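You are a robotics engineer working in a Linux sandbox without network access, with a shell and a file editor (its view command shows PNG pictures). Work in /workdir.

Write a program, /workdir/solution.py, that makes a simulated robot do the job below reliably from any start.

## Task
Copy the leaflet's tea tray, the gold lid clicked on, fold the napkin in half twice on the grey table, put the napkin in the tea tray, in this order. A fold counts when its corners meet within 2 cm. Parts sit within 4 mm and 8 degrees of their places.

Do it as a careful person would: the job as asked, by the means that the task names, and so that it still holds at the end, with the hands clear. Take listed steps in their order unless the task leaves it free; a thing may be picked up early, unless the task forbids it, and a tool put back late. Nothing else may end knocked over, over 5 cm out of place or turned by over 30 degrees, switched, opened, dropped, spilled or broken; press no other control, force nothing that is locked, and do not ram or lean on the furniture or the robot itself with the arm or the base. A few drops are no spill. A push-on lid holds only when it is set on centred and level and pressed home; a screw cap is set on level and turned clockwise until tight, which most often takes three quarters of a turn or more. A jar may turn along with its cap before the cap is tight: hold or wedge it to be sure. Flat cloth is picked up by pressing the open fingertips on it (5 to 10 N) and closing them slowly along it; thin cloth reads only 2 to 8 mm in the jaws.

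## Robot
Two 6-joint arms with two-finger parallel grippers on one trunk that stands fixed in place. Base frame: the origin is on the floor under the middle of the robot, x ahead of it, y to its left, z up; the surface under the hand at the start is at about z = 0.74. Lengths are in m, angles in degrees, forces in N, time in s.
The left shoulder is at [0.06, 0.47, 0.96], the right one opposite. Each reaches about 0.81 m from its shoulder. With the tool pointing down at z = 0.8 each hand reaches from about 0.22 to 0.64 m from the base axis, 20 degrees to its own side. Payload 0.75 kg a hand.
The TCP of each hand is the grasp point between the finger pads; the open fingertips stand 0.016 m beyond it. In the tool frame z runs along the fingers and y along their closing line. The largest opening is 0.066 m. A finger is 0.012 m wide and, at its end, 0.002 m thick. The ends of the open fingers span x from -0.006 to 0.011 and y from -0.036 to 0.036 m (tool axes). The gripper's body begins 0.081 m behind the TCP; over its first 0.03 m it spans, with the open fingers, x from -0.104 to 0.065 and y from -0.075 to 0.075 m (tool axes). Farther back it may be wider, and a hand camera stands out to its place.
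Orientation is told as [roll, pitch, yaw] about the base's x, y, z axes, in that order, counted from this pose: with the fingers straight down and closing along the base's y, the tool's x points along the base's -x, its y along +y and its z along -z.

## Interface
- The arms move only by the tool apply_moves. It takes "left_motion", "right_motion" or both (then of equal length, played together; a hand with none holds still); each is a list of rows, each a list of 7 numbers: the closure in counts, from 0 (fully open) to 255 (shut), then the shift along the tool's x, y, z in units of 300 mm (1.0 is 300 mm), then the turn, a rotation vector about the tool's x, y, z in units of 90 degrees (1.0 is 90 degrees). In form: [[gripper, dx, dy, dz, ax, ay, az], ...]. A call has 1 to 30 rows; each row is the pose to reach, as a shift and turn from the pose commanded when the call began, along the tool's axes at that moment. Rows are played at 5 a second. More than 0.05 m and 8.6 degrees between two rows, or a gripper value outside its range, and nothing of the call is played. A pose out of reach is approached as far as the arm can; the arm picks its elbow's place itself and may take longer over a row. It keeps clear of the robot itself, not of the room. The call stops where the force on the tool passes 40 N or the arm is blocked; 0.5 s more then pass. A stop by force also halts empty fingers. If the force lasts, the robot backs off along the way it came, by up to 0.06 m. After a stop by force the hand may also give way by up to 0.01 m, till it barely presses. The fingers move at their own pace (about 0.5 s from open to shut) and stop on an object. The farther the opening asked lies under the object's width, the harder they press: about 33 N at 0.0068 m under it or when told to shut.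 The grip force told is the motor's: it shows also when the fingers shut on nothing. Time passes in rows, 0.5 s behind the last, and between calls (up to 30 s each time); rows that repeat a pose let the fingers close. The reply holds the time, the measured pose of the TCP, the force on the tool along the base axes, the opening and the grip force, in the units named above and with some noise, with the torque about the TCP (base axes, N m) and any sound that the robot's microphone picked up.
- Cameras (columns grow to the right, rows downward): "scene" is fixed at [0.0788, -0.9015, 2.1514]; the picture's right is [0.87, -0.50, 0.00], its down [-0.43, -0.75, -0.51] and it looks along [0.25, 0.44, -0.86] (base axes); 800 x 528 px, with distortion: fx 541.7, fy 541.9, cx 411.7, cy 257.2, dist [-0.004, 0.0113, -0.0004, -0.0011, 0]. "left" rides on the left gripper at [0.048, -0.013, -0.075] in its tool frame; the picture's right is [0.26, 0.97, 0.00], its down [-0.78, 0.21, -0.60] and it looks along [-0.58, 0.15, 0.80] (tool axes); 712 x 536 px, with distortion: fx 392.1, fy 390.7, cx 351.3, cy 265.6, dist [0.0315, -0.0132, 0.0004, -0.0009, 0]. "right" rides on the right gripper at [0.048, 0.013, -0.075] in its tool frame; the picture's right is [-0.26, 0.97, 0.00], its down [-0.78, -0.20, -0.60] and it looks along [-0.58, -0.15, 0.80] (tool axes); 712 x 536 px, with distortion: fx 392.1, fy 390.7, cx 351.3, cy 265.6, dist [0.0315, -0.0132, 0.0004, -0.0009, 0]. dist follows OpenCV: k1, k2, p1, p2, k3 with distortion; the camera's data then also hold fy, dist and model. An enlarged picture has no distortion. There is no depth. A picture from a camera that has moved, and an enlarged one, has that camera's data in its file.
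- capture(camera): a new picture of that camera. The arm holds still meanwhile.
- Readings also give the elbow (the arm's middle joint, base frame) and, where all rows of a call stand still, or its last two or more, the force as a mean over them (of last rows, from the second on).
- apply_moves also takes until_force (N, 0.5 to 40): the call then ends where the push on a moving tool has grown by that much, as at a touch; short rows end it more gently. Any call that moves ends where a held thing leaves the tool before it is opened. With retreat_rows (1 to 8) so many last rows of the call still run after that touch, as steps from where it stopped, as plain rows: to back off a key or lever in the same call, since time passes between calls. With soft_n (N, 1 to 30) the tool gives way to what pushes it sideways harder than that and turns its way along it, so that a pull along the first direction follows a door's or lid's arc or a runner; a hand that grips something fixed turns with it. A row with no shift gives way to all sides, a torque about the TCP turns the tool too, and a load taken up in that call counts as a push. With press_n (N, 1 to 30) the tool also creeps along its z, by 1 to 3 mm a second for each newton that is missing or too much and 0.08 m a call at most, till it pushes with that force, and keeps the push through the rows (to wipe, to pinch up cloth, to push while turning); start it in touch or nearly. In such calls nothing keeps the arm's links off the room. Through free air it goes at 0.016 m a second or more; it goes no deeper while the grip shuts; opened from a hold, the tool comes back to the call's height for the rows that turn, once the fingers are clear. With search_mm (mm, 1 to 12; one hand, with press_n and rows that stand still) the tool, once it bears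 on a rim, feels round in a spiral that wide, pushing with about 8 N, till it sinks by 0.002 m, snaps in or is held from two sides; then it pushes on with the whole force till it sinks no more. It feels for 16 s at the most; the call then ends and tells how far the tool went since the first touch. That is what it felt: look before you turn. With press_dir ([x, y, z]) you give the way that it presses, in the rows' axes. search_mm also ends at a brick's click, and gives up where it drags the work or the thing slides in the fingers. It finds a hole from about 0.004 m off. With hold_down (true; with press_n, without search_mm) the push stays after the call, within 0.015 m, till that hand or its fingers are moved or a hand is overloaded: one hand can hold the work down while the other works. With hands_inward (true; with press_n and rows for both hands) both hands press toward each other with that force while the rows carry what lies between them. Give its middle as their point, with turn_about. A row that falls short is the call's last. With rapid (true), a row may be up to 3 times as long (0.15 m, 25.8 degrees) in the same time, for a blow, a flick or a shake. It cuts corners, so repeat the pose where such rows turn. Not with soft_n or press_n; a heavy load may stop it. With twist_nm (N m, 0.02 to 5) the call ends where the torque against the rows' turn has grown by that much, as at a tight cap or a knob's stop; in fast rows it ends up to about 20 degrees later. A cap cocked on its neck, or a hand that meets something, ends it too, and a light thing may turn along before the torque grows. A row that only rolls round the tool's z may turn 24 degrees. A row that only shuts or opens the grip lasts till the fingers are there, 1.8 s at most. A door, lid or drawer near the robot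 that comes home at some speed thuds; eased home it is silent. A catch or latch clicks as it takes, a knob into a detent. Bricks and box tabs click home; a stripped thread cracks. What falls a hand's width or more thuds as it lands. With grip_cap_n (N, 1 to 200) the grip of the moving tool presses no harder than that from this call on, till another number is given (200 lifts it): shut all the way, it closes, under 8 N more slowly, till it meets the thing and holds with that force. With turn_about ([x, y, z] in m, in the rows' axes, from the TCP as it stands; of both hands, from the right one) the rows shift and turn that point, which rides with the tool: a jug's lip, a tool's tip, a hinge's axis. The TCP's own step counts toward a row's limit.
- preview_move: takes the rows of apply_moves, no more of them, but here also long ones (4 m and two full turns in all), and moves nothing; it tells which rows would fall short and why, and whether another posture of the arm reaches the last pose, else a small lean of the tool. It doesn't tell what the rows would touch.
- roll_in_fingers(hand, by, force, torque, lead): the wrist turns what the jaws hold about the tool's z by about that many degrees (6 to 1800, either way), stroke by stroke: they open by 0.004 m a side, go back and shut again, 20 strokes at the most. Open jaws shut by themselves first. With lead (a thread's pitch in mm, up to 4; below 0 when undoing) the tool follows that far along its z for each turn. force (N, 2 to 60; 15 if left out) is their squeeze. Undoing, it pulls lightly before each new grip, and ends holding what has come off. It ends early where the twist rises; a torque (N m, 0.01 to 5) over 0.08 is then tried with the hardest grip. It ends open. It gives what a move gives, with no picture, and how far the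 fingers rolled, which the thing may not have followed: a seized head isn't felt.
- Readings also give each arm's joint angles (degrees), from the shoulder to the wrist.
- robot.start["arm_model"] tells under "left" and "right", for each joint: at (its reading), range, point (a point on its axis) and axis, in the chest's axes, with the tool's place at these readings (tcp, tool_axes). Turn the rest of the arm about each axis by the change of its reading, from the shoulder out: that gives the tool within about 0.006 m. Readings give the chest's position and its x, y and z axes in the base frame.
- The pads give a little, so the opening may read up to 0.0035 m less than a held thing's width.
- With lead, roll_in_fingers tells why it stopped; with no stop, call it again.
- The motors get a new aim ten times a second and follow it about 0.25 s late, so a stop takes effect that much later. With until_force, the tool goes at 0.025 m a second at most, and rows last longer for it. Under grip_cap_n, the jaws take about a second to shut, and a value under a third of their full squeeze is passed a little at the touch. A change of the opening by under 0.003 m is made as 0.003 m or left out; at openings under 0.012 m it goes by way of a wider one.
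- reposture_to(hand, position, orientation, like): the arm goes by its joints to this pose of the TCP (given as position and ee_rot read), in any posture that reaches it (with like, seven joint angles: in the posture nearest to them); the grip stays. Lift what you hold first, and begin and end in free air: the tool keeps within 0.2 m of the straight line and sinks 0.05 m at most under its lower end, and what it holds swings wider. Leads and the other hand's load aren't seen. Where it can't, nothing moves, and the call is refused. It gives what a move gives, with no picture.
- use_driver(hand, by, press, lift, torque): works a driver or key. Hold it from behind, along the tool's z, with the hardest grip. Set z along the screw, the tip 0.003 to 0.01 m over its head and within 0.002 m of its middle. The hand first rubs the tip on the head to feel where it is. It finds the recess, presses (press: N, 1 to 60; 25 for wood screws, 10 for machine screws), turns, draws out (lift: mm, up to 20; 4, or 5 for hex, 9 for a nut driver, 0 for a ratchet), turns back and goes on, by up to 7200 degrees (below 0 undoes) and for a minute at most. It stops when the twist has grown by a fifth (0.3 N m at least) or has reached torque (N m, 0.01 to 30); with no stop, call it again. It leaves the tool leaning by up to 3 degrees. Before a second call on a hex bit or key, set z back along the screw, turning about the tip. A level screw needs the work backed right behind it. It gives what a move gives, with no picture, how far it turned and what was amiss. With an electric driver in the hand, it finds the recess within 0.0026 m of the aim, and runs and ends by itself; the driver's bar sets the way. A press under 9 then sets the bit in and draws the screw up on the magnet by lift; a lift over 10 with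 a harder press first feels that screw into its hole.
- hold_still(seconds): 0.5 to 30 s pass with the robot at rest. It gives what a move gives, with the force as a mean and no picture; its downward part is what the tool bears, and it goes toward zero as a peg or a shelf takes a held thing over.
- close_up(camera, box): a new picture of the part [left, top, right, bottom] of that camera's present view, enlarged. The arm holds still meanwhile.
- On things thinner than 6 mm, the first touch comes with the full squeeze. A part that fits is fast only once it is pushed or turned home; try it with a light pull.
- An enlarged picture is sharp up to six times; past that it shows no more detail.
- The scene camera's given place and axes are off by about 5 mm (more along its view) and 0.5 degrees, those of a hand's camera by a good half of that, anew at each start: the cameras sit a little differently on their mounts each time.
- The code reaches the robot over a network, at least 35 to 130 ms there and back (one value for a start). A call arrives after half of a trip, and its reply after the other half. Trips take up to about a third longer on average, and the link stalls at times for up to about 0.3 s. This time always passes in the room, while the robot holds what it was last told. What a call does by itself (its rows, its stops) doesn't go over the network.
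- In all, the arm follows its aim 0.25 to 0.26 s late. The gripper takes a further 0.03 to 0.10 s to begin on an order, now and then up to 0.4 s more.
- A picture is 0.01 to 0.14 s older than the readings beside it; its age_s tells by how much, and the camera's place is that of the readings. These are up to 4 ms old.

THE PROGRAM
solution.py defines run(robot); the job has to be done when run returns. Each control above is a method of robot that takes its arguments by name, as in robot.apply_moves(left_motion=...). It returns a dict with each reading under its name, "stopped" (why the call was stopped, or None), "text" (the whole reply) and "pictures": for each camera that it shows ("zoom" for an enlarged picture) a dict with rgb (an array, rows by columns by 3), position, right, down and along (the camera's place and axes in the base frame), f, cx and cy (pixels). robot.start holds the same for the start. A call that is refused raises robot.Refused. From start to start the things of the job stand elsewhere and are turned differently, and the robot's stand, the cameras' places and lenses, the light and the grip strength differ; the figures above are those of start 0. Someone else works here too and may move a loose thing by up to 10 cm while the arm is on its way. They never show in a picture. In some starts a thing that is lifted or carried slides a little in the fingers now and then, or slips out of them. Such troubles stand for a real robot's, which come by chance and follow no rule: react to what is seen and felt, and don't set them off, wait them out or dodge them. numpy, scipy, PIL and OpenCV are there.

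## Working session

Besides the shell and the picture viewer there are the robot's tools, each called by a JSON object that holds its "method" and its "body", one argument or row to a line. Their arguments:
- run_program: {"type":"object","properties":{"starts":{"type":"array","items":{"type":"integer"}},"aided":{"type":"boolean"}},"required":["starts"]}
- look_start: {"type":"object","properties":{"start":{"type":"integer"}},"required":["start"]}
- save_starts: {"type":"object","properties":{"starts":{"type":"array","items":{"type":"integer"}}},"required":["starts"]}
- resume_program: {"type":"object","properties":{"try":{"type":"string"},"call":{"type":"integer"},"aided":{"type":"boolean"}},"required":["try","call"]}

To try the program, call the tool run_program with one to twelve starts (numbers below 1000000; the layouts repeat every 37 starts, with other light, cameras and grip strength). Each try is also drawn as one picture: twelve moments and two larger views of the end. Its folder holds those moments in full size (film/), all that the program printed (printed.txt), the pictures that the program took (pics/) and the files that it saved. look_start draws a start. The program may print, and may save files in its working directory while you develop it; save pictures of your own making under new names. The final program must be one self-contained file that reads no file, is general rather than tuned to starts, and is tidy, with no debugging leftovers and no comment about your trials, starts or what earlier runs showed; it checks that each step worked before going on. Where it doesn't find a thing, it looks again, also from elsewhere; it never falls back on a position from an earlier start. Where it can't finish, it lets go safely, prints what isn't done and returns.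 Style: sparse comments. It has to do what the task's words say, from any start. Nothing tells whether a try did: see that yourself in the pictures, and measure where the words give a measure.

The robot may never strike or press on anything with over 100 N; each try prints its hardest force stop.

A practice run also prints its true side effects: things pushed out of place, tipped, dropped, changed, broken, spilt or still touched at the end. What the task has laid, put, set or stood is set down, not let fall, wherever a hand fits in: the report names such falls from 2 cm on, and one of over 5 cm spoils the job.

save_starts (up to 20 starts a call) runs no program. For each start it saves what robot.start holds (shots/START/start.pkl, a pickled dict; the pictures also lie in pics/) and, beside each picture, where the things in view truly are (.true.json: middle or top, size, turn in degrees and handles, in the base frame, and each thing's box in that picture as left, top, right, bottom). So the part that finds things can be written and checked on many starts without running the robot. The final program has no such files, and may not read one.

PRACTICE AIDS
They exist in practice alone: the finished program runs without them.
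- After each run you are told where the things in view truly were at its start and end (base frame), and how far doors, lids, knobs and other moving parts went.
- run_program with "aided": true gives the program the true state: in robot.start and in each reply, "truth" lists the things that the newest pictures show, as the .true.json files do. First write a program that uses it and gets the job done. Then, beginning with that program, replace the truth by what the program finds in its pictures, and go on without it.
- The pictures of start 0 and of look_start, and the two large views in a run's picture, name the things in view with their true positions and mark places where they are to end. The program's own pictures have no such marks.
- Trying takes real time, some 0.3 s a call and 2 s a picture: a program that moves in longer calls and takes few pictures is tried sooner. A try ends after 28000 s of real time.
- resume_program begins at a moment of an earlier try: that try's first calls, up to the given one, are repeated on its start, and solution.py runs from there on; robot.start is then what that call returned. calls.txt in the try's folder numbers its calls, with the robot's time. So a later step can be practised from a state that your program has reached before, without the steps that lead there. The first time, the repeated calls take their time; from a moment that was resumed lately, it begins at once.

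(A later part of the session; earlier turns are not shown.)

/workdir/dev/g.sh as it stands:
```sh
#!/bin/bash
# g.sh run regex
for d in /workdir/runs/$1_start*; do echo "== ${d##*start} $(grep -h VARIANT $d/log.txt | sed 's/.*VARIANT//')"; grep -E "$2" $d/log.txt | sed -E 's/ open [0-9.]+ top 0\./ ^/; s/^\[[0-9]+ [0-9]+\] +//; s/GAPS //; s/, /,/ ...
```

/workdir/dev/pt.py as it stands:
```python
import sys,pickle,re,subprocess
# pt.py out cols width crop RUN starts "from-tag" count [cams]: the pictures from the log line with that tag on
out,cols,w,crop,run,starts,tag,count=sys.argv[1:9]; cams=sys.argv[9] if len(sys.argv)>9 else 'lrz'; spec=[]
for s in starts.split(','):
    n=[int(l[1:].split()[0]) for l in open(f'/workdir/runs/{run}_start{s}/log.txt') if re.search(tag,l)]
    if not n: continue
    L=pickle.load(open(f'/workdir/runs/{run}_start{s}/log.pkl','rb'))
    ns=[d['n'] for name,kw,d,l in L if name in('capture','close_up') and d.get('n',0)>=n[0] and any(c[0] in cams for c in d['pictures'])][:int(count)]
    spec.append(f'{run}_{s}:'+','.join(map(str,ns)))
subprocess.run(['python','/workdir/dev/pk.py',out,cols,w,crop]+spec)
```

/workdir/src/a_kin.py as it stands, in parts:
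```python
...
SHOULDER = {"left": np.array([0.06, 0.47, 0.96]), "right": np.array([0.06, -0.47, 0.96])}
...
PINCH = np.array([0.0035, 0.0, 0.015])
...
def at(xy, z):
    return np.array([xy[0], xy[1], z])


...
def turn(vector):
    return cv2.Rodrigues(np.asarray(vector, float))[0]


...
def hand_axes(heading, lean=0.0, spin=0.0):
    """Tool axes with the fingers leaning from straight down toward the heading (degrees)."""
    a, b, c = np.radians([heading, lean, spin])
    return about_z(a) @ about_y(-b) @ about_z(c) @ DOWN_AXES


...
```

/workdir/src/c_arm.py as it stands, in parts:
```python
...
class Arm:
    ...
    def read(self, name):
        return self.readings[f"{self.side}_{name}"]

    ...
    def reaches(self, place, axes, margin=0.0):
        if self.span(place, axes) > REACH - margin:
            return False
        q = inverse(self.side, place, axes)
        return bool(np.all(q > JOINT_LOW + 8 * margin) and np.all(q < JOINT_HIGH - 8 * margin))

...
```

```bash
cd /workdir; dev/g.sh 038 "FOLD 1|FLUSH|inset|2 hang0|FOLD 2|PINCH 3|3 pinched|3 hang|^.{0,12}END|SPREAD" 100 | sed "s/'//g"
```

```text
== 12  {s: 0.008, lean: 33, inset: 0.01, t2: 0.001, tilt1: 0.0, mode: low, extra: 0.006}
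VARIANT {s: 0.008,lean: 33,inset: 0.01,t2: 0.001,tilt1: 0,mode: low,extra: 0.006}
FOLD 1 [[5,-6,0],[5,-7,0],[-11,-343,0],[-11,-344,0]] ^755
FLUSH [[4,-6,0],[6,-4,0],[-9,-343,0],[-7,-341,0]] ^755
inset [np.float64(9),np.float64(12.6)]
2 hang0 [[-5,-12,7],[19,3,-17],[-16,-21,26],[8,-6,2]] ^946
FOLD 2 [[1,-11,0],[23,37,0],[-11,-55,0],[11,-7,0]] ^763
SPREAD 56
PINCH 3 0.0046 inner moved [6.2 1.6]
3 pinched [[3,-5,0],[21,37,0],[-7,-49,0],[11,-7,0]] ^773
END [[10,6,0],[19,35,0],[4,-29,0],[13,0,0]] ^776
SPREAD END 39
== 123  {s: 0.011, lean: 33, inset: 0.01, t2: 0.001, tilt1: 0.0, mode: low, extra: 0.006}
VARIANT {s: 0.011,lean: 33,inset: 0.01,t2: 0.001,tilt1: 0,mode: low,extra: 0.006}
FOLD 1 [[4,-7,-1],[7,-7,0],[-11,-343,-1],[-8,-343,0]] ^755
FLUSH [[13,1,0],[6,3,-1],[0,-343,1],[-7,-341,0]] ^758
inset [np.float64(8.6),np.float64(11)]
2 hang0 [[12,-4,-2],[-9,3,0],[28,-17,0],[7,-10,2]] ^949
FOLD 2 [[15,-5,0],[-13,8,1],[30,-15,-1],[2,-2,0]] ^771
SPREAD 33
PINCH 3 0.0034 inner moved [7.3 1.7]
3 pinched [[21,7,0],[-16,7,1],[39,-4,-1],[2,-4,0]] ^781
END [[23,29,-16],[-10,0,1],[37,26,-17],[4,-3,0]] ^779
SPREAD END 48
== 160  {s: 0.011, lean: 33, inset: 0.01, t2: 0.004, tilt1: 0.0, mode: hang, extra: 0.004}
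VARIANT {s: 0.011,lean: 33,inset: 0.01,t2: 0.004,tilt1: 0,mode: hang,extra: 0.004}
FOLD 1 [[5,-9,-1],[8,-8,0],[-3,-344,-1],[0,-343,0]] ^756
FLUSH [[13,-1,0],[7,2,-1],[8,-343,1],[2,-340,0]] ^758
inset [np.float64(8.6),np.float64(13.4)]
2 hang0 [[13,0,-6],[0,2,-8],[10,-45,0],[-3,-43,-2]] ^949
FOLD 2 [[16,4,0],[1,20,0],[9,-21,0],[-6,-5,0]] ^769
SPREAD 25
PINCH 3 0.005 inner moved [5.8 1.1]
3 pinched [[16,11,-1],[0,20,0],[11,-15,-1],[-5,-6,0]] ^782
3 hang [[36,61,-29],[-3,80,-7],[19,-17,-23],[-20,2,-1]] ^906
END [[31,51,0],[-37,49,-1],[45,-5,1],[-23,-7,0]] ^787
SPREAD END 61
== 197  {s: 0.008, lean: 40, inset: 0.0075, t2: 0.001, tilt1: 0.0, mode: low, extra: 0.009}
VARIANT {s: 0.008,lean: 40,inset: 0.0075,t2: 0.001,tilt1: 0,mode: low,extra: 0.009}
FOLD 1 [[3,-7,-1],[6,-8,0],[-11,-343,-1],[-8,-344,0]] ^755
FLUSH [[4,-6,-1],[6,-3,0],[-8,-344,-1],[-6,-341,0]] ^755
inset [np.float64(6.6),np.float64(10.2)]
2 hang0 [[6,-4,2],[-13,4,-2],[31,-22,3],[12,-14,-1]] ^95
FOLD 2 [[5,-9,0],[-16,13,1],[35,-25,-1],[14,-3,0]] ^774
SPREAD 43
PINCH 3 0.0047 inner moved [6.3 5.2]
3 pinched [[6,-7,0],[-16,12,1],[37,-22,-1],[15,-3,0]] ^775
END [[7,0,0],[-11,-3,0],[35,5,0],[17,2,0]] ^78
SPREAD END 35
== 234  {s: 0.008, lean: 40, inset: 0.0075, t2: 0.004, tilt1: 0.0, mode: hang, extra: 0.006}
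VARIANT {s: 0.008,lean: 40,inset: 0.0075,t2: 0.004,tilt1: 0,mode: hang,extra: 0.006}
FOLD 1 [[5,-7,0],[6,-7,0],[-9,-344,0],[-8,-344,0]] ^754
FLUSH [[5,-6,0],[6,-5,0],[-7,-344,0],[-6,-343,0]] ^755
inset [np.float64(6.8),np.float64(9.8)]
2 hang0 [[-2,-2,1],[1,0,-1],[7,-18,1],[10,-16,-1]] ^949
FOLD 2 [[0,-9,-1],[2,7,1],[12,-19,-2],[14,-3,0]] ^773
SPREAD 22
PINCH 3 0.006 inner moved [3.7 4.8]
3 pinched [[0,-8,0],[5,11,0],[9,-22,0],[14,-3,0]] ^777
3 hang [[-18,-36,-12],[-14,43,6],[-15,-78,-12],[-11,1,6]] ^91
END [[7,8,-1],[-7,7,1],[3,-5,-3],[-11,-6,-1]] ^776
SPREAD END 13
== 271  {s: 0.0, lean: 40, inset: 0.0075, t2: 0.001, tilt1: 0.0, mode: low, extra: 0.006}
VARIANT {s: 0,lean: 40,inset: 0.0075,t2: 0.001,tilt1: 0,mode: low,extra: 0.006}
FOLD 1 [[7,-6,0],[5,-6,0],[-17,-343,0],[-19,-343,0]] ^755
inset [np.float64(7.4),np.float64(9.8)]
2 hang0 [[4,-1,1],[-6,1,-1],[15,-40,-1],[5,-38,-3]] ^947
FOLD 2 [[4,-4,-1],[-7,11,1],[18,-15,-3],[7,0,-1]] ^776
SPREAD 23
PINCH 3 0.0022 inner moved [6.6 4. ]
3 pinched [[7,-2,0],[-9,11,1],[22,-12,-2],[6,1,-1]] ^776
END [[8,1,-1],[-4,9,0],[15,-3,-2],[3,5,-1]] ^776
SPREAD END 15
== 308  {s: 0.0, lean: 40, inset: 0.0075, t2: 0.004, tilt1: 0.0, mode: hang, extra: 0.006}
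VARIANT {s: 0,lean: 40,inset: 0.0075,t2: 0.004,tilt1: 0,mode: hang,extra: 0.006}
FOLD 1 [[4,-7,0],[4,-7,0],[-8,-343,0],[-8,-343,0]] ^755
inset [np.float64(-0.2),np.float64(2.6)]
2 hang0 [[-4,3,-1],[39,-35,0],[-46,-51,-1],[-3,-89,0]] ^946
FOLD 2 [[-11,28,-24],[109,-38,0],[-82,-28,-27],[38,-94,-3]] ^785
SPREAD 115
PINCH 3 0.0043 inner moved [4.9 4. ]
3 pinched [[-15,21,-25],[108,-32,0],[-82,-41,-25],[41,-94,0]] ^782
3 hang [[61,106,-7],[141,57,-20],[-5,-44,13],[75,-93,0]] ^913
END [[140,91,23],[141,130,16],[24,-53,-2],[25,-14,-9]] ^792
SPREAD END 192
== 345  {s: 0.008, lean: 33, inset: 0.013, t2: 0.001, tilt1: 0.0, mode: low, extra: 0.004}
VARIANT {s: 0.008,lean: 33,inset: 0.013,t2: 0.001,tilt1: 0,mode: low,extra: 0.004}
FOLD 1 [[4,-7,0],[6,-8,0],[-12,-343,0],[-10,-344,0]] ^754
FLUSH [[6,-6,0],[6,-3,0],[-7,-344,0],[-7,-341,0]] ^755
inset [np.float64(11),np.float64(15.4)]
2 hang0 [[8,-1,-3],[4,1,-5],[12,-36,3],[8,-34,1]] ^944
FOLD 2 [[13,2,0],[5,11,0],[16,-14,0],[8,-5,0]] ^773
SPREAD 21
PINCH 3 0.0031 inner moved [6.4 0.3]
3 pinched [[13,9,0],[3,13,0],[19,-7,0],[9,-3,0]] ^78
END [[14,13,-5],[0,7,2],[19,8,-15],[5,2,-8]] ^769
SPREAD END 27
== 382  {s: 0.0, lean: 33, inset: 0.01, t2: 0.004, tilt1: 0.02, mode: hang, extra: 0.006}
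VARIANT {s: 0,lean: 33,inset: 0.01,t2: 0.004,tilt1: 0.02,mode: hang,extra: 0.006}
FOLD 1 [[43,-15,0],[7,-9,0],[-37,-330,0],[-73,-324,0]] ^77
inset [np.float64(9.8),np.float64(11.8)]
2 hang0 [[16,-10,-5],[5,2,-13],[8,-25,7],[-3,-13,-1]] ^948
FOLD 2 [[12,1,0],[7,29,0],[9,-28,0],[4,0,0]] ^785
SPREAD 29
PINCH 3 0.0073 inner moved [5.7 4.5]
3 pinched [[13,2,0],[6,27,0],[12,-25,0],[5,0,0]] ^771
3 hang [[28,14,1],[-18,19,-6],[42,-40,6],[-4,-35,-1]] ^914
END [[35,21,0],[-72,28,1],[85,-27,-1],[-22,-20,0]] ^772
SPREAD END 89
== 419  {s: 0.0, lean: 33, inset: 0.01, t2: 0.004, tilt1: -0.02, mode: low, extra: 0.006}
VARIANT {s: 0,lean: 33,inset: 0.01,t2: 0.004,tilt1: -0.02,mode: low,extra: 0.006}
FOLD 1 [[4,-8,-1],[3,-5,0],[20,-342,2],[19,-339,3]] ^758
inset [np.float64(9),np.float64(11.4)]
2 hang0 [[3,-1,-5],[-13,1,-6],[7,-26,1],[-9,-24,0]] ^948
FOLD 2 [[10,1,-1],[-8,17,0],[15,-20,-1],[-3,-4,0]] ^771
SPREAD 25
PINCH 3 0.0027 inner moved [3.2 0.8]
3 pinched [[14,11,-6],[-1,18,0],[12,-11,-6],[-3,-4,0]] ^784
END [[13,9,-2],[3,13,0],[-1,-1,-3],[-11,3,-1]] ^782
SPREAD END 17
== 49  {s: 0.008, lean: 33, inset: 0.01, t2: 0.001, tilt1: 0.0, mode: hang, extra: 0.002}
VARIANT {s: 0.008,lean: 33,inset: 0.01,t2: 0.001,tilt1: 0,mode: hang,extra: 0.002}
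FOLD 1 [[3,-8,-1],[7,-9,0],[-10,-343,-1],[-6,-344,0]] ^755
FLUSH [[3,-9,-1],[7,-6,0],[-8,-344,-1],[-4,-341,0]] ^755
inset [np.float64(7),np.float64(9.4)]
2 hang0 [[10,0,-5],[5,11,-14],[15,-34,9],[10,-23,0]] ^948
FOLD 2 [[14,3,0],[-8,57,0],[31,-57,0],[9,-3,0]] ^767
SPREAD 64
PINCH 3 0.0062 inner moved [ 4.8 -0.2]
3 pinched [[14,9,-1],[-5,46,0],[28,-40,-1],[9,-3,0]] ^774
3 hang [[16,7,1],[-5,2,0],[30,-30,0],[9,-35,-1]] ^902
END [[17,5,0],[-8,10,0],[11,-16,0],[-14,-11,0]] ^789
SPREAD END 21
== 86  {s: 0.008, lean: 33, inset: 0.01, t2: 0.004, tilt1: 0.0, mode: hang, extra: 0.006}
VARIANT {s: 0.008,lean: 33,inset: 0.01,t2: 0.004,tilt1: 0,mode: hang,extra: 0.006}
FOLD 1 [[4,-7,0],[3,-6,0],[-13,-344,0],[-14,-343,0]] ^756
FLUSH [[4,-7,-1],[4,-6,0],[-11,-344,-1],[-11,-343,0]] ^756
inset [np.float64(11),np.float64(12.2)]
2 hang0 [[10,0,0],[2,4,-7],[3,-17,5],[-5,-13,-2]] ^945
FOLD 2 [[15,-3,0],[5,11,0],[4,-15,0],[-6,-1,0]] ^773
SPREAD 16
PINCH 3 0.0088 inner moved [4.8 5. ]
3 pinched [[16,-3,0],[4,15,0],[6,-21,0],[-6,-3,0]] ^775
3 hang [[-27,-86,-1],[3,6,1],[-27,-99,-2],[3,-7,0]] ^903
END [[-55,-19,-11],[-11,24,-1],[-15,-55,-11],[29,-12,-1]] ^78
SPREAD END 59
```

```bash
cd /workdir; python dev/pt.py dev/n065.jpg 4 480 - 038 12,49,86,123,160,197,234,271,308,345,382,419 "FOLD 2" 1 r; python dev/pt.py dev/n066.jpg 4 480 - 038 12,49,86,123,160,197,234,271,308,345,382,419 "2 hang0" 1 r
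```

```text
12
12
```

View /workdir/dev/n065.jpg

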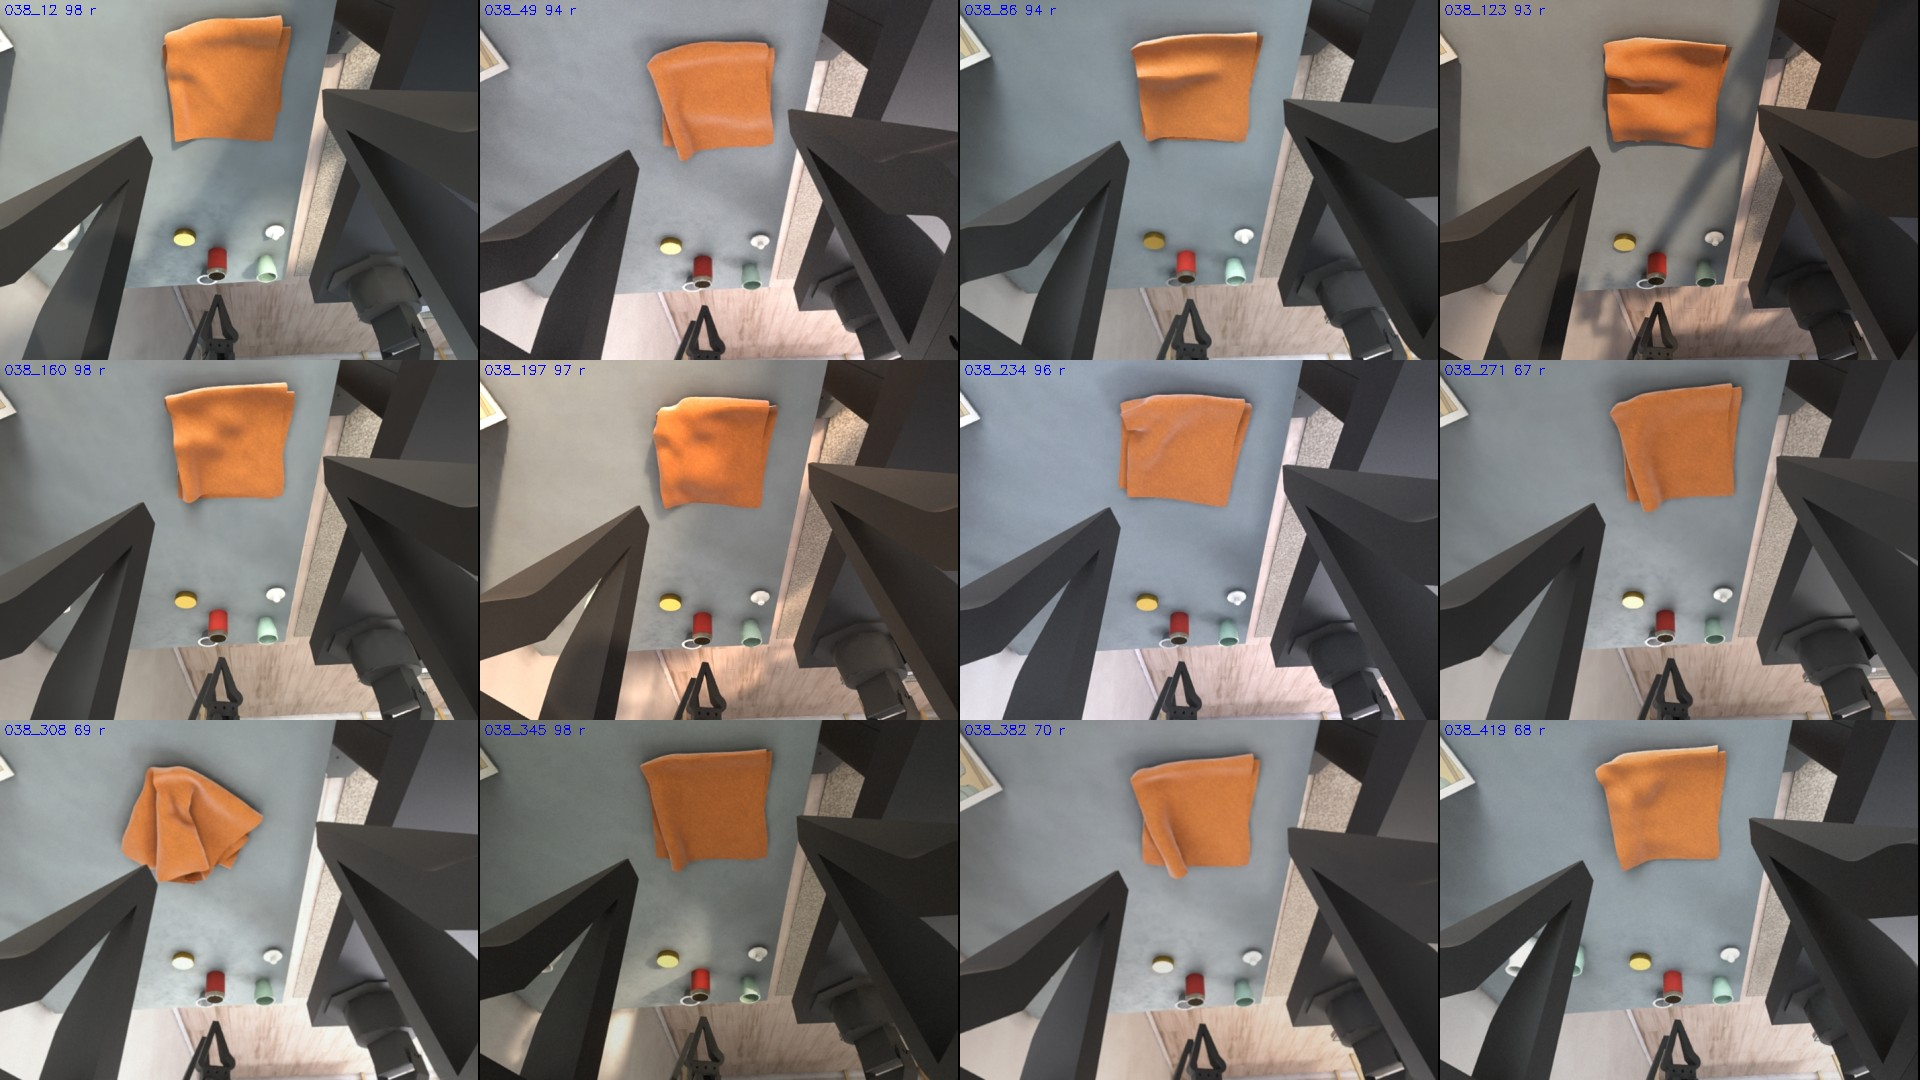

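View /workdir/dev/n066.jpg

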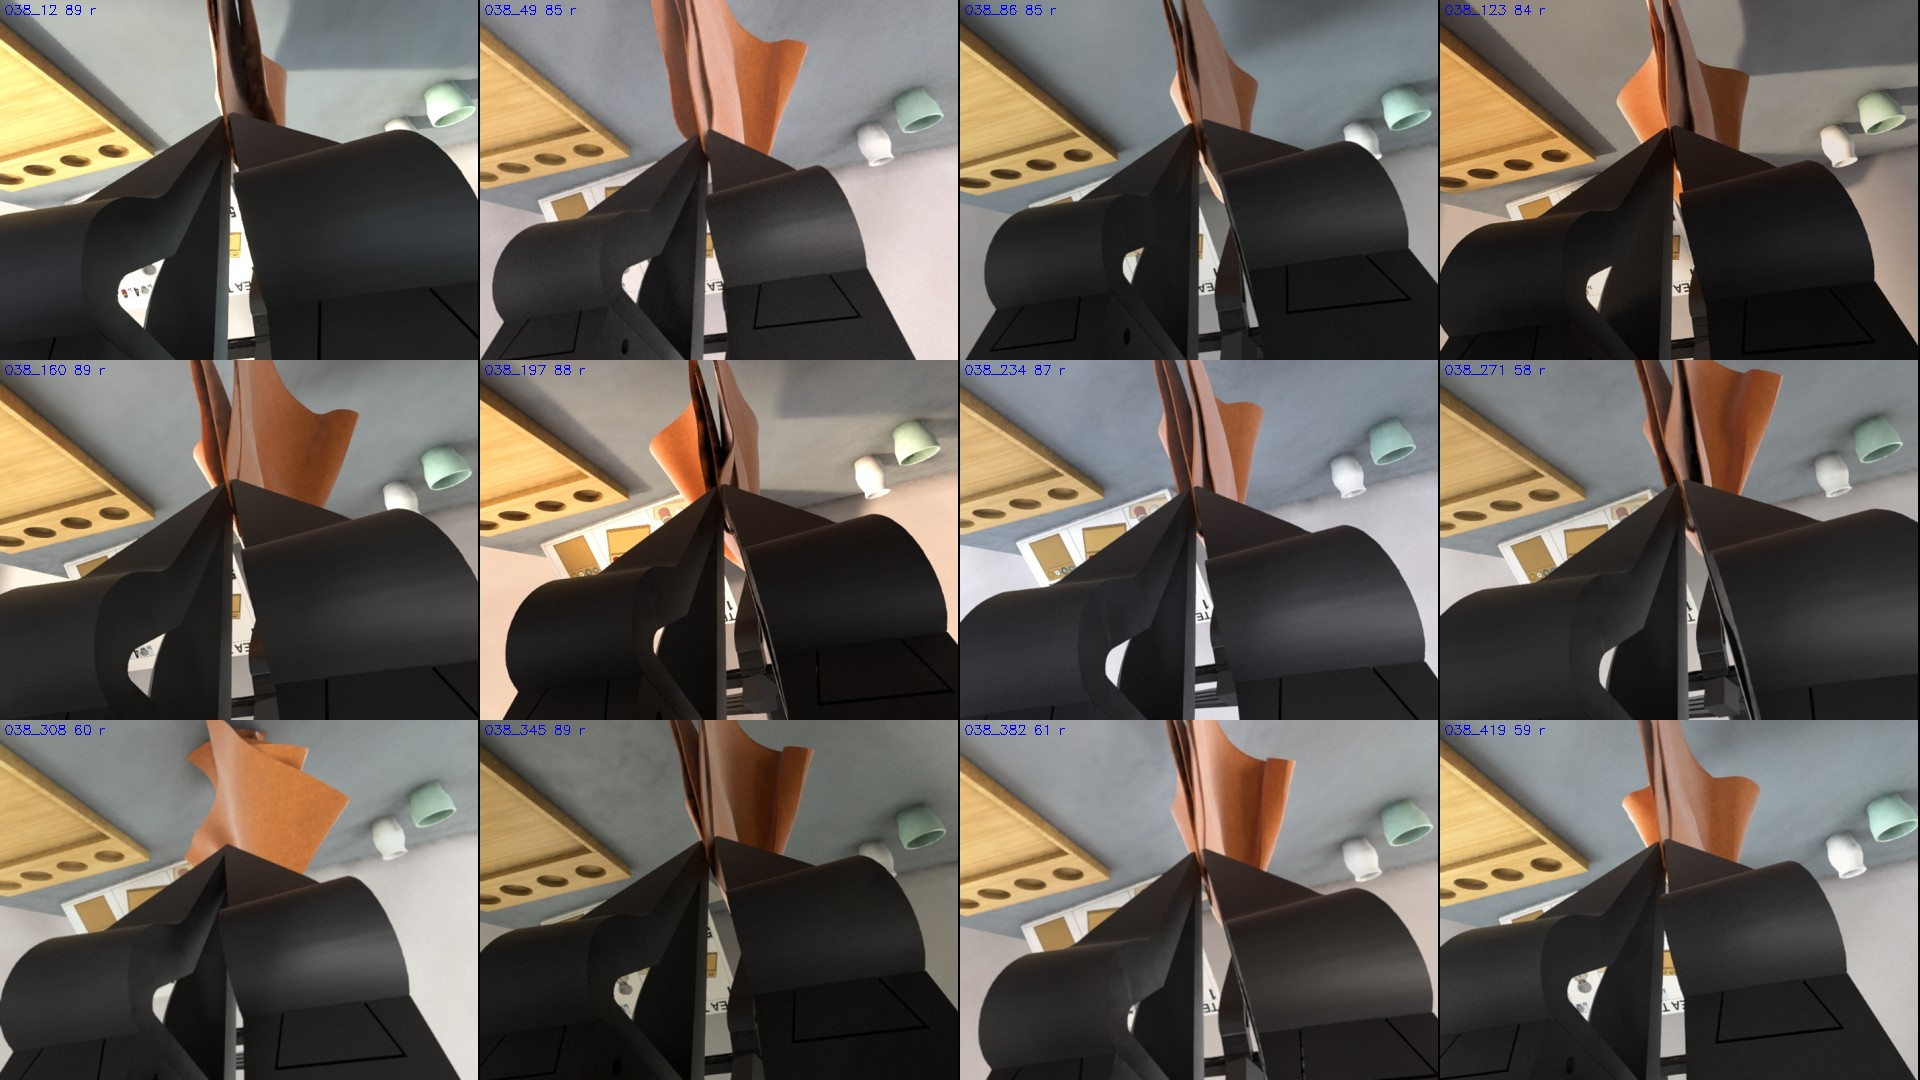

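```bash
cd /workdir; dev/g.sh 038 "edge seen|inset \[|open \[|bulge" 100 | sed "s/'//g; s/np.float64//g" | grep -v VARIANT | cut -c1-70 | paste -sd' ' | sed 's/== /\n/g' | sed -E 's/\{[^}]*//' | cut -c1-330
cat > dev/e24.py <<'EOF'
exec(open('/workdir/dev/lab.py').read())
exec(open('/workdir/src/c_arm.py').read())
class A(Arm):
    def __init__(s,side): s.side=side; s.shoulder=SHOULDER[side]; s.outward=1 if side=='left' else -1
L,R=A('left'),A('right')
def _box(x,y,z): return np.array([(a,b,c) for a in x for b in y for c in z])
body=np.vstack([_box((-.028,.028),(-.075,.075),(-.111,-.075)),_box((-.104,-.02),(-.022,.022),(-.16,-.1)),_box((.03,.065),(-.025,.025),(-.09,-.06))])
def ok(psi,sg,mid,h,tau,leanR=40,leanL=6):
    u=np.array([np.cos(np.radians(psi)),np.sin(np.radians(psi)),0]); 
    for arm,lean in((L,leanL),(R,leanR)):
        ax=turn(u*np.radians(tau*sg))@hand_axes(psi,lean); p=at(mid,.742+h)+arm.outward*.076*u-ax@PINCH
        if not arm.reaches(p,ax,.004): return False
        pts=p+body@ax.T
        if pts[:,0].min()<.165 or pts[:,2].min()<.75: return False
    return True
for psi,sg in ((-15,1),(0,1),(15,1),(30,1),(60,1),(90,1),(45,-1),(70,-1),(90,-1),(110,-1),(135,-1)):
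    d=sg*np.array([np.sin(np.radians(psi)),-np.cos(np.radians(psi))]); out=[]
    for x in np.arange(.30,.56,.02):
        for y in np.arange(-.06,.2,.02):
            e=np.array([x,y]); u=np.array([-d[1],d[0]])
            foot=np.array([e+a*d+b*u for a in(.02,-.2) for b in(-.09,.09)])
            if foot[:,0].min()<.275 or foot[:,1].min()<-.12 or foot[:,0].max()>.62: continue
            te=[t for t in range(-40,56,5) if ok(psi,sg,e,.018,t)]; ts=[t for t in range(-40,56,5) if ok(psi,sg,e-.215*d,.166,t)]
            if te and ts: out.append((max(te),round(x,2),round(y,2),min(te),min(ts),max(ts)))
    out.sort(key=lambda o:(-o[0],abs(o[4])))
    print(psi,sg,[tuple(float(v) for v in o) for o in out[:3]])
EOF
python dev/e24.py
```

```text
12  
123  
160  
197  
234  
271  
308  
345  
382  
419  
49  
86  
-15 1 []
0 1 [(0.0, 0.38, 0.02, -25.0, 50.0, 55.0), (-5.0, 0.38, 0.0, -30.0, 40.0, 55.0), (-5.0, 0.4, 0.02, -25.0, 50.0, 55.0)]
15 1 [(10.0, 0.42, 0.08, -20.0, 55.0, 55.0), (5.0, 0.42, 0.06, -30.0, 45.0, 55.0), (5.0, 0.44, 0.08, -20.0, 55.0, 55.0)]
30 1 [(10.0, 0.46, 0.12, -25.0, 50.0, 55.0), (5.0, 0.46, 0.1, -30.0, 40.0, 50.0), (5.0, 0.48, 0.12, -20.0, 55.0, 55.0)]
60 1 [(15.0, 0.5, 0.16, -30.0, 5.0, 55.0), (10.0, 0.5, 0.14, -30.0, 5.0, 55.0), (10.0, 0.52, 0.16, -30.0, -5.0, 50.0)]
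90 1 [(15.0, 0.48, 0.06, -40.0, -10.0, 55.0), (15.0, 0.48, 0.08, -40.0, -10.0, 55.0), (10.0, 0.48, 0.04, -25.0, -10.0, 55.0)]
45 -1 [(40.0, 0.38, 0.1, -25.0, 35.0, 55.0), (25.0, 0.38, 0.14, -30.0, 30.0, 50.0), (25.0, 0.4, 0.16, -30.0, 30.0, 55.0)]
70 -1 [(40.0, 0.34, 0.18, -40.0, 5.0, 50.0), (40.0, 0.34, 0.16, -40.0, 10.0, 50.0), (40.0, 0.36, 0.18, -40.0, 10.0, 50.0)]
90 -1 [(40.0, 0.32, 0.08, -40.0, 5.0, 40.0), (40.0, 0.32, 0.06, -40.0, 10.0, 40.0), (40.0, 0.32, 0.1, -40.0, 10.0, 40.0)]
110 -1 [(40.0, 0.36, -0.02, -40.0, 30.0, 35.0), (40.0, 0.38, -0.02, -35.0, 35.0, 35.0), (40.0, 0.4, -0.02, -30.0, 40.0, 40.0)]
135 -1 []
```

```bash
cd /workdir; for s in 12 49 86 123 160 197 234 271 308 345 382 419; do echo "$s $(grep -hE 'edge seen|  inset|  open|bulge' runs/038_start$s/log.txt | sed -E 's/^\[[0-9 ]+\] +//; s/np.float64//g; s/, /,/g' | tail -5 | paste -sd'|')"; done; python dev/pt.py dev/n067.jpg 4 480 156,60,556,360 038 197,234,271,308 "2 pressed" 3 r
```

```text
12 bulge 7.0 crease 7.0 width 166 skew -5.6|edge seen 3.0|inset [(9.0),(12.6)]|open [0.002,0.0038] [[0.2,-1.4],[1.3,1.1]]|open [0.002,0.002] 0
49 bulge 6.0 crease 7.0 width 168 skew -5.3|edge seen -5.0|inset [(7.0),(9.4)]|open [0.0062,0.0059] [[1.7,-0.6],[1.7,3.2]]|open [0.0018,0.0024] 0
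86 bulge 6.1 crease 8.0 width 166 skew -7.6|edge seen 2.6|inset [(11.0),(12.2)]|open [0.0054,0.0044] [[1.0,-2.0],[1.6,1.9]]|open [0.0017,0.0037] 0
123 bulge 1.0 crease 3.0 width 166 skew -6.7|edge seen 3.0|inset [(8.6),(11.0)]|open [0.0073,0.005] [[-0.6,-0.1],[0.6,1.6]]|open [0.002,0.002] 0
160 bulge -0.5 crease 4.8 width 166 skew -5.0|edge seen 3.0|inset [(8.6),(13.4)]|open [0.0104,0.0043] [[2.3,0.2],[2.4,3.5]]|open [0.0022,0.0022] 0
197 bulge 6.0 crease 8.0 width 166 skew -5.0|edge seen 3.4|inset [(6.6),(10.2)]|open [0.0068,0.0019] [[0.9,-1.8],[1.4,7.2]]|open [0.0019,0.0019] 0
234 bulge 7.1 crease 6.3 width 168 skew -5.6|edge seen 3.8|inset [(6.8),(9.8)]|open [0.0072,0.006] [[1.8,-1.0],[0.9,5.7]]|open [0.0019,0.0017] 0
271 bulge 6.9 crease 6.8 width 168 skew -6.0|edge seen 3.8|inset [(7.4),(9.8)]|open [0.0059,0.0017] [[0.2,-0.8],[0.8,1.7]]|open [0.0017,0.0017] 0
308 bulge 9.0 crease 8.0 width 168 skew -5.3|edge seen 2.2|inset [(-0.2),(2.6)]|open [0.0047,0.0] [[-1.2,-0.6],[-0.7,-2.7]]|open [0.0018,0.0] 0
345 bulge 3.0 crease 7.0 width 167 skew -6.3|edge seen 3.4|inset [(11.0),(15.4)]|open [0.0047,0.0062] [[0.7,0.0],[1.6,3.5]]|open [0.0018,0.0048] 0
382 bulge 1.1 crease 5.2 width 166 skew -2.2|edge seen 4.6|inset [(9.8),(11.8)]|open [0.0073,0.0076] [[3.4,-2.2],[1.8,1.0]]|open [0.0017,0.0028] 0
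419 bulge 9.2 crease 4.0 width 168 skew -6.8|edge seen 3.0|inset [(9.0),(11.4)]|open [0.0067,0.0043] [[1.0,-0.3],[2.4,1.5]]|open [0.0017,0.0022] -1
12
```

View /workdir/dev/n067.jpg

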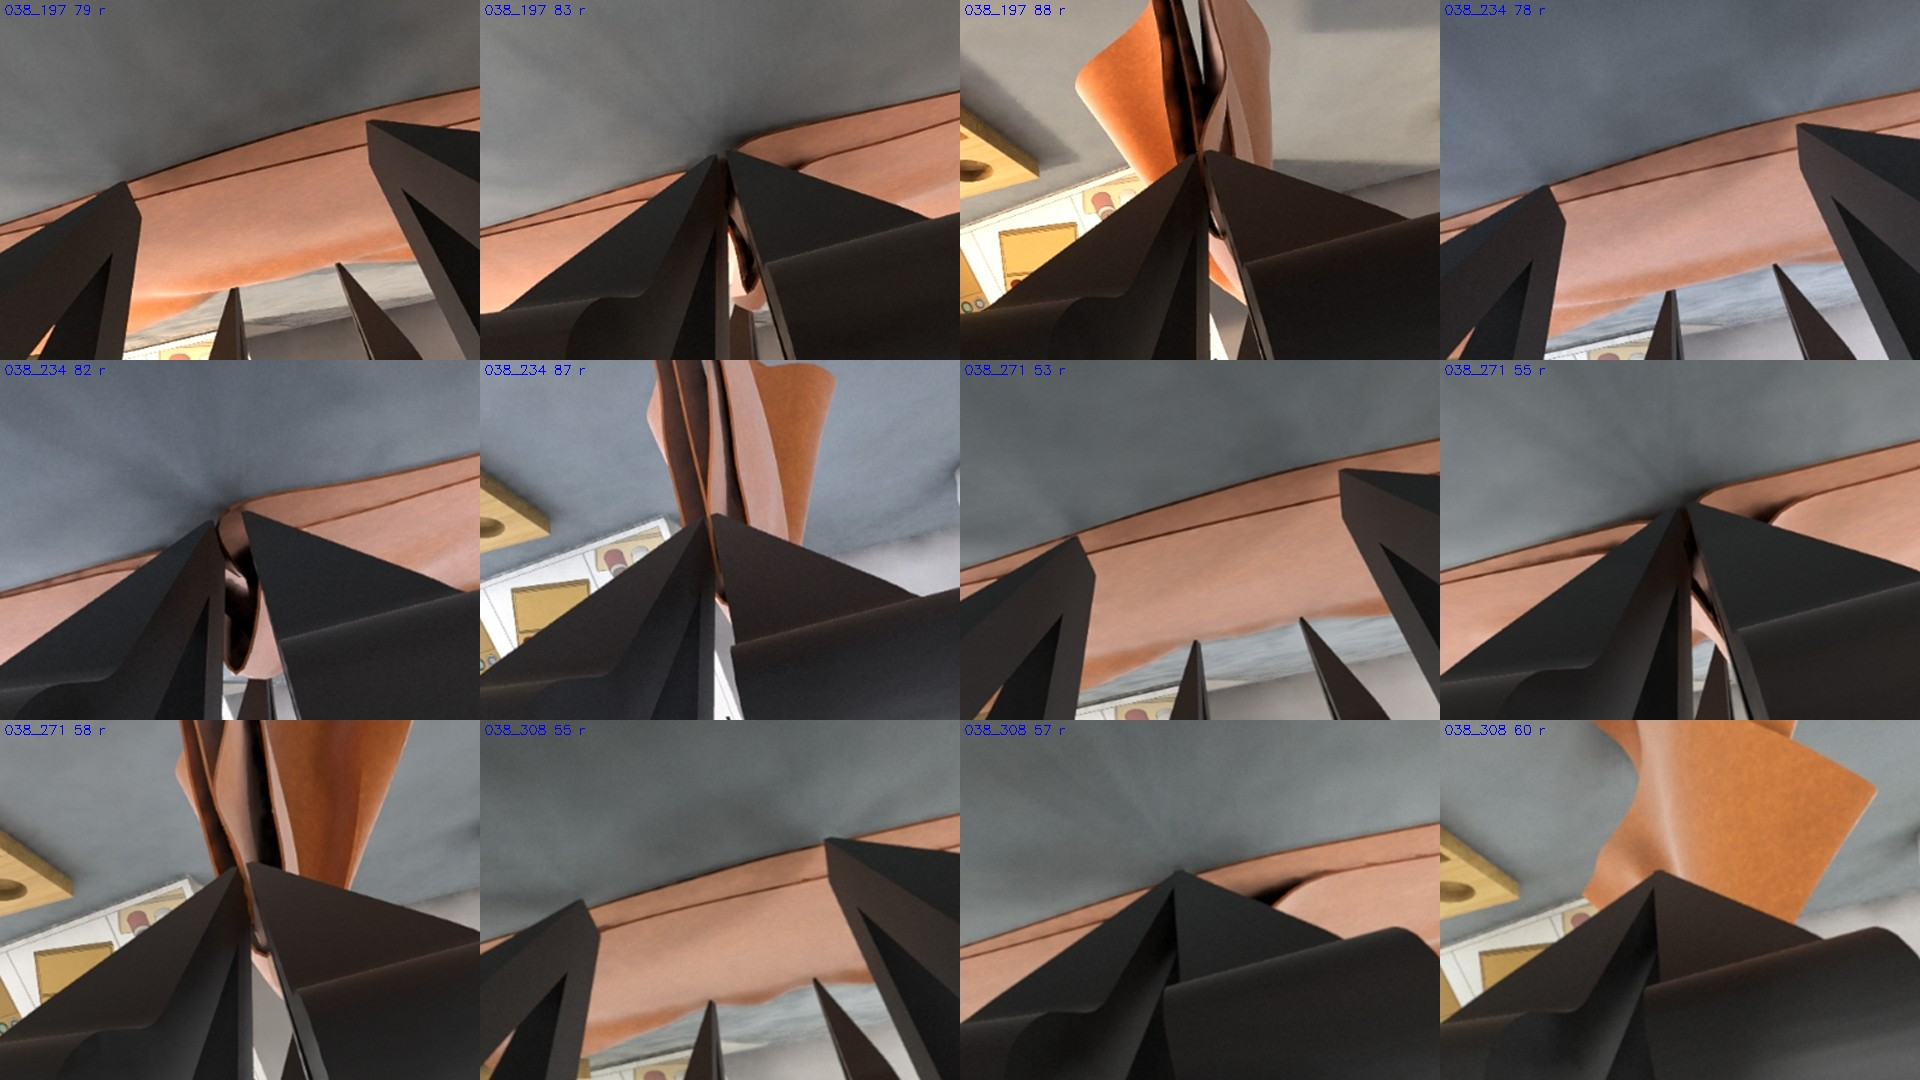

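```bash
cd /workdir; python dev/pt.py dev/n068.jpg 4 480 - 026 12,49,86,123,160,197,234,271,308,345 "2 hang" 1 z; python dev/pt.py dev/n069.jpg 2 480 - 037 160,382 "2 hang " 1 z; python -c "
import cv2,numpy as np
a=cv2.imread('dev/n068.jpg'); b=cv2.imread('dev/n069.jpg'); a[-360:,-960:]=b; cv2.imwrite('dev/n068.jpg',a)"
```

```text
12
2
```

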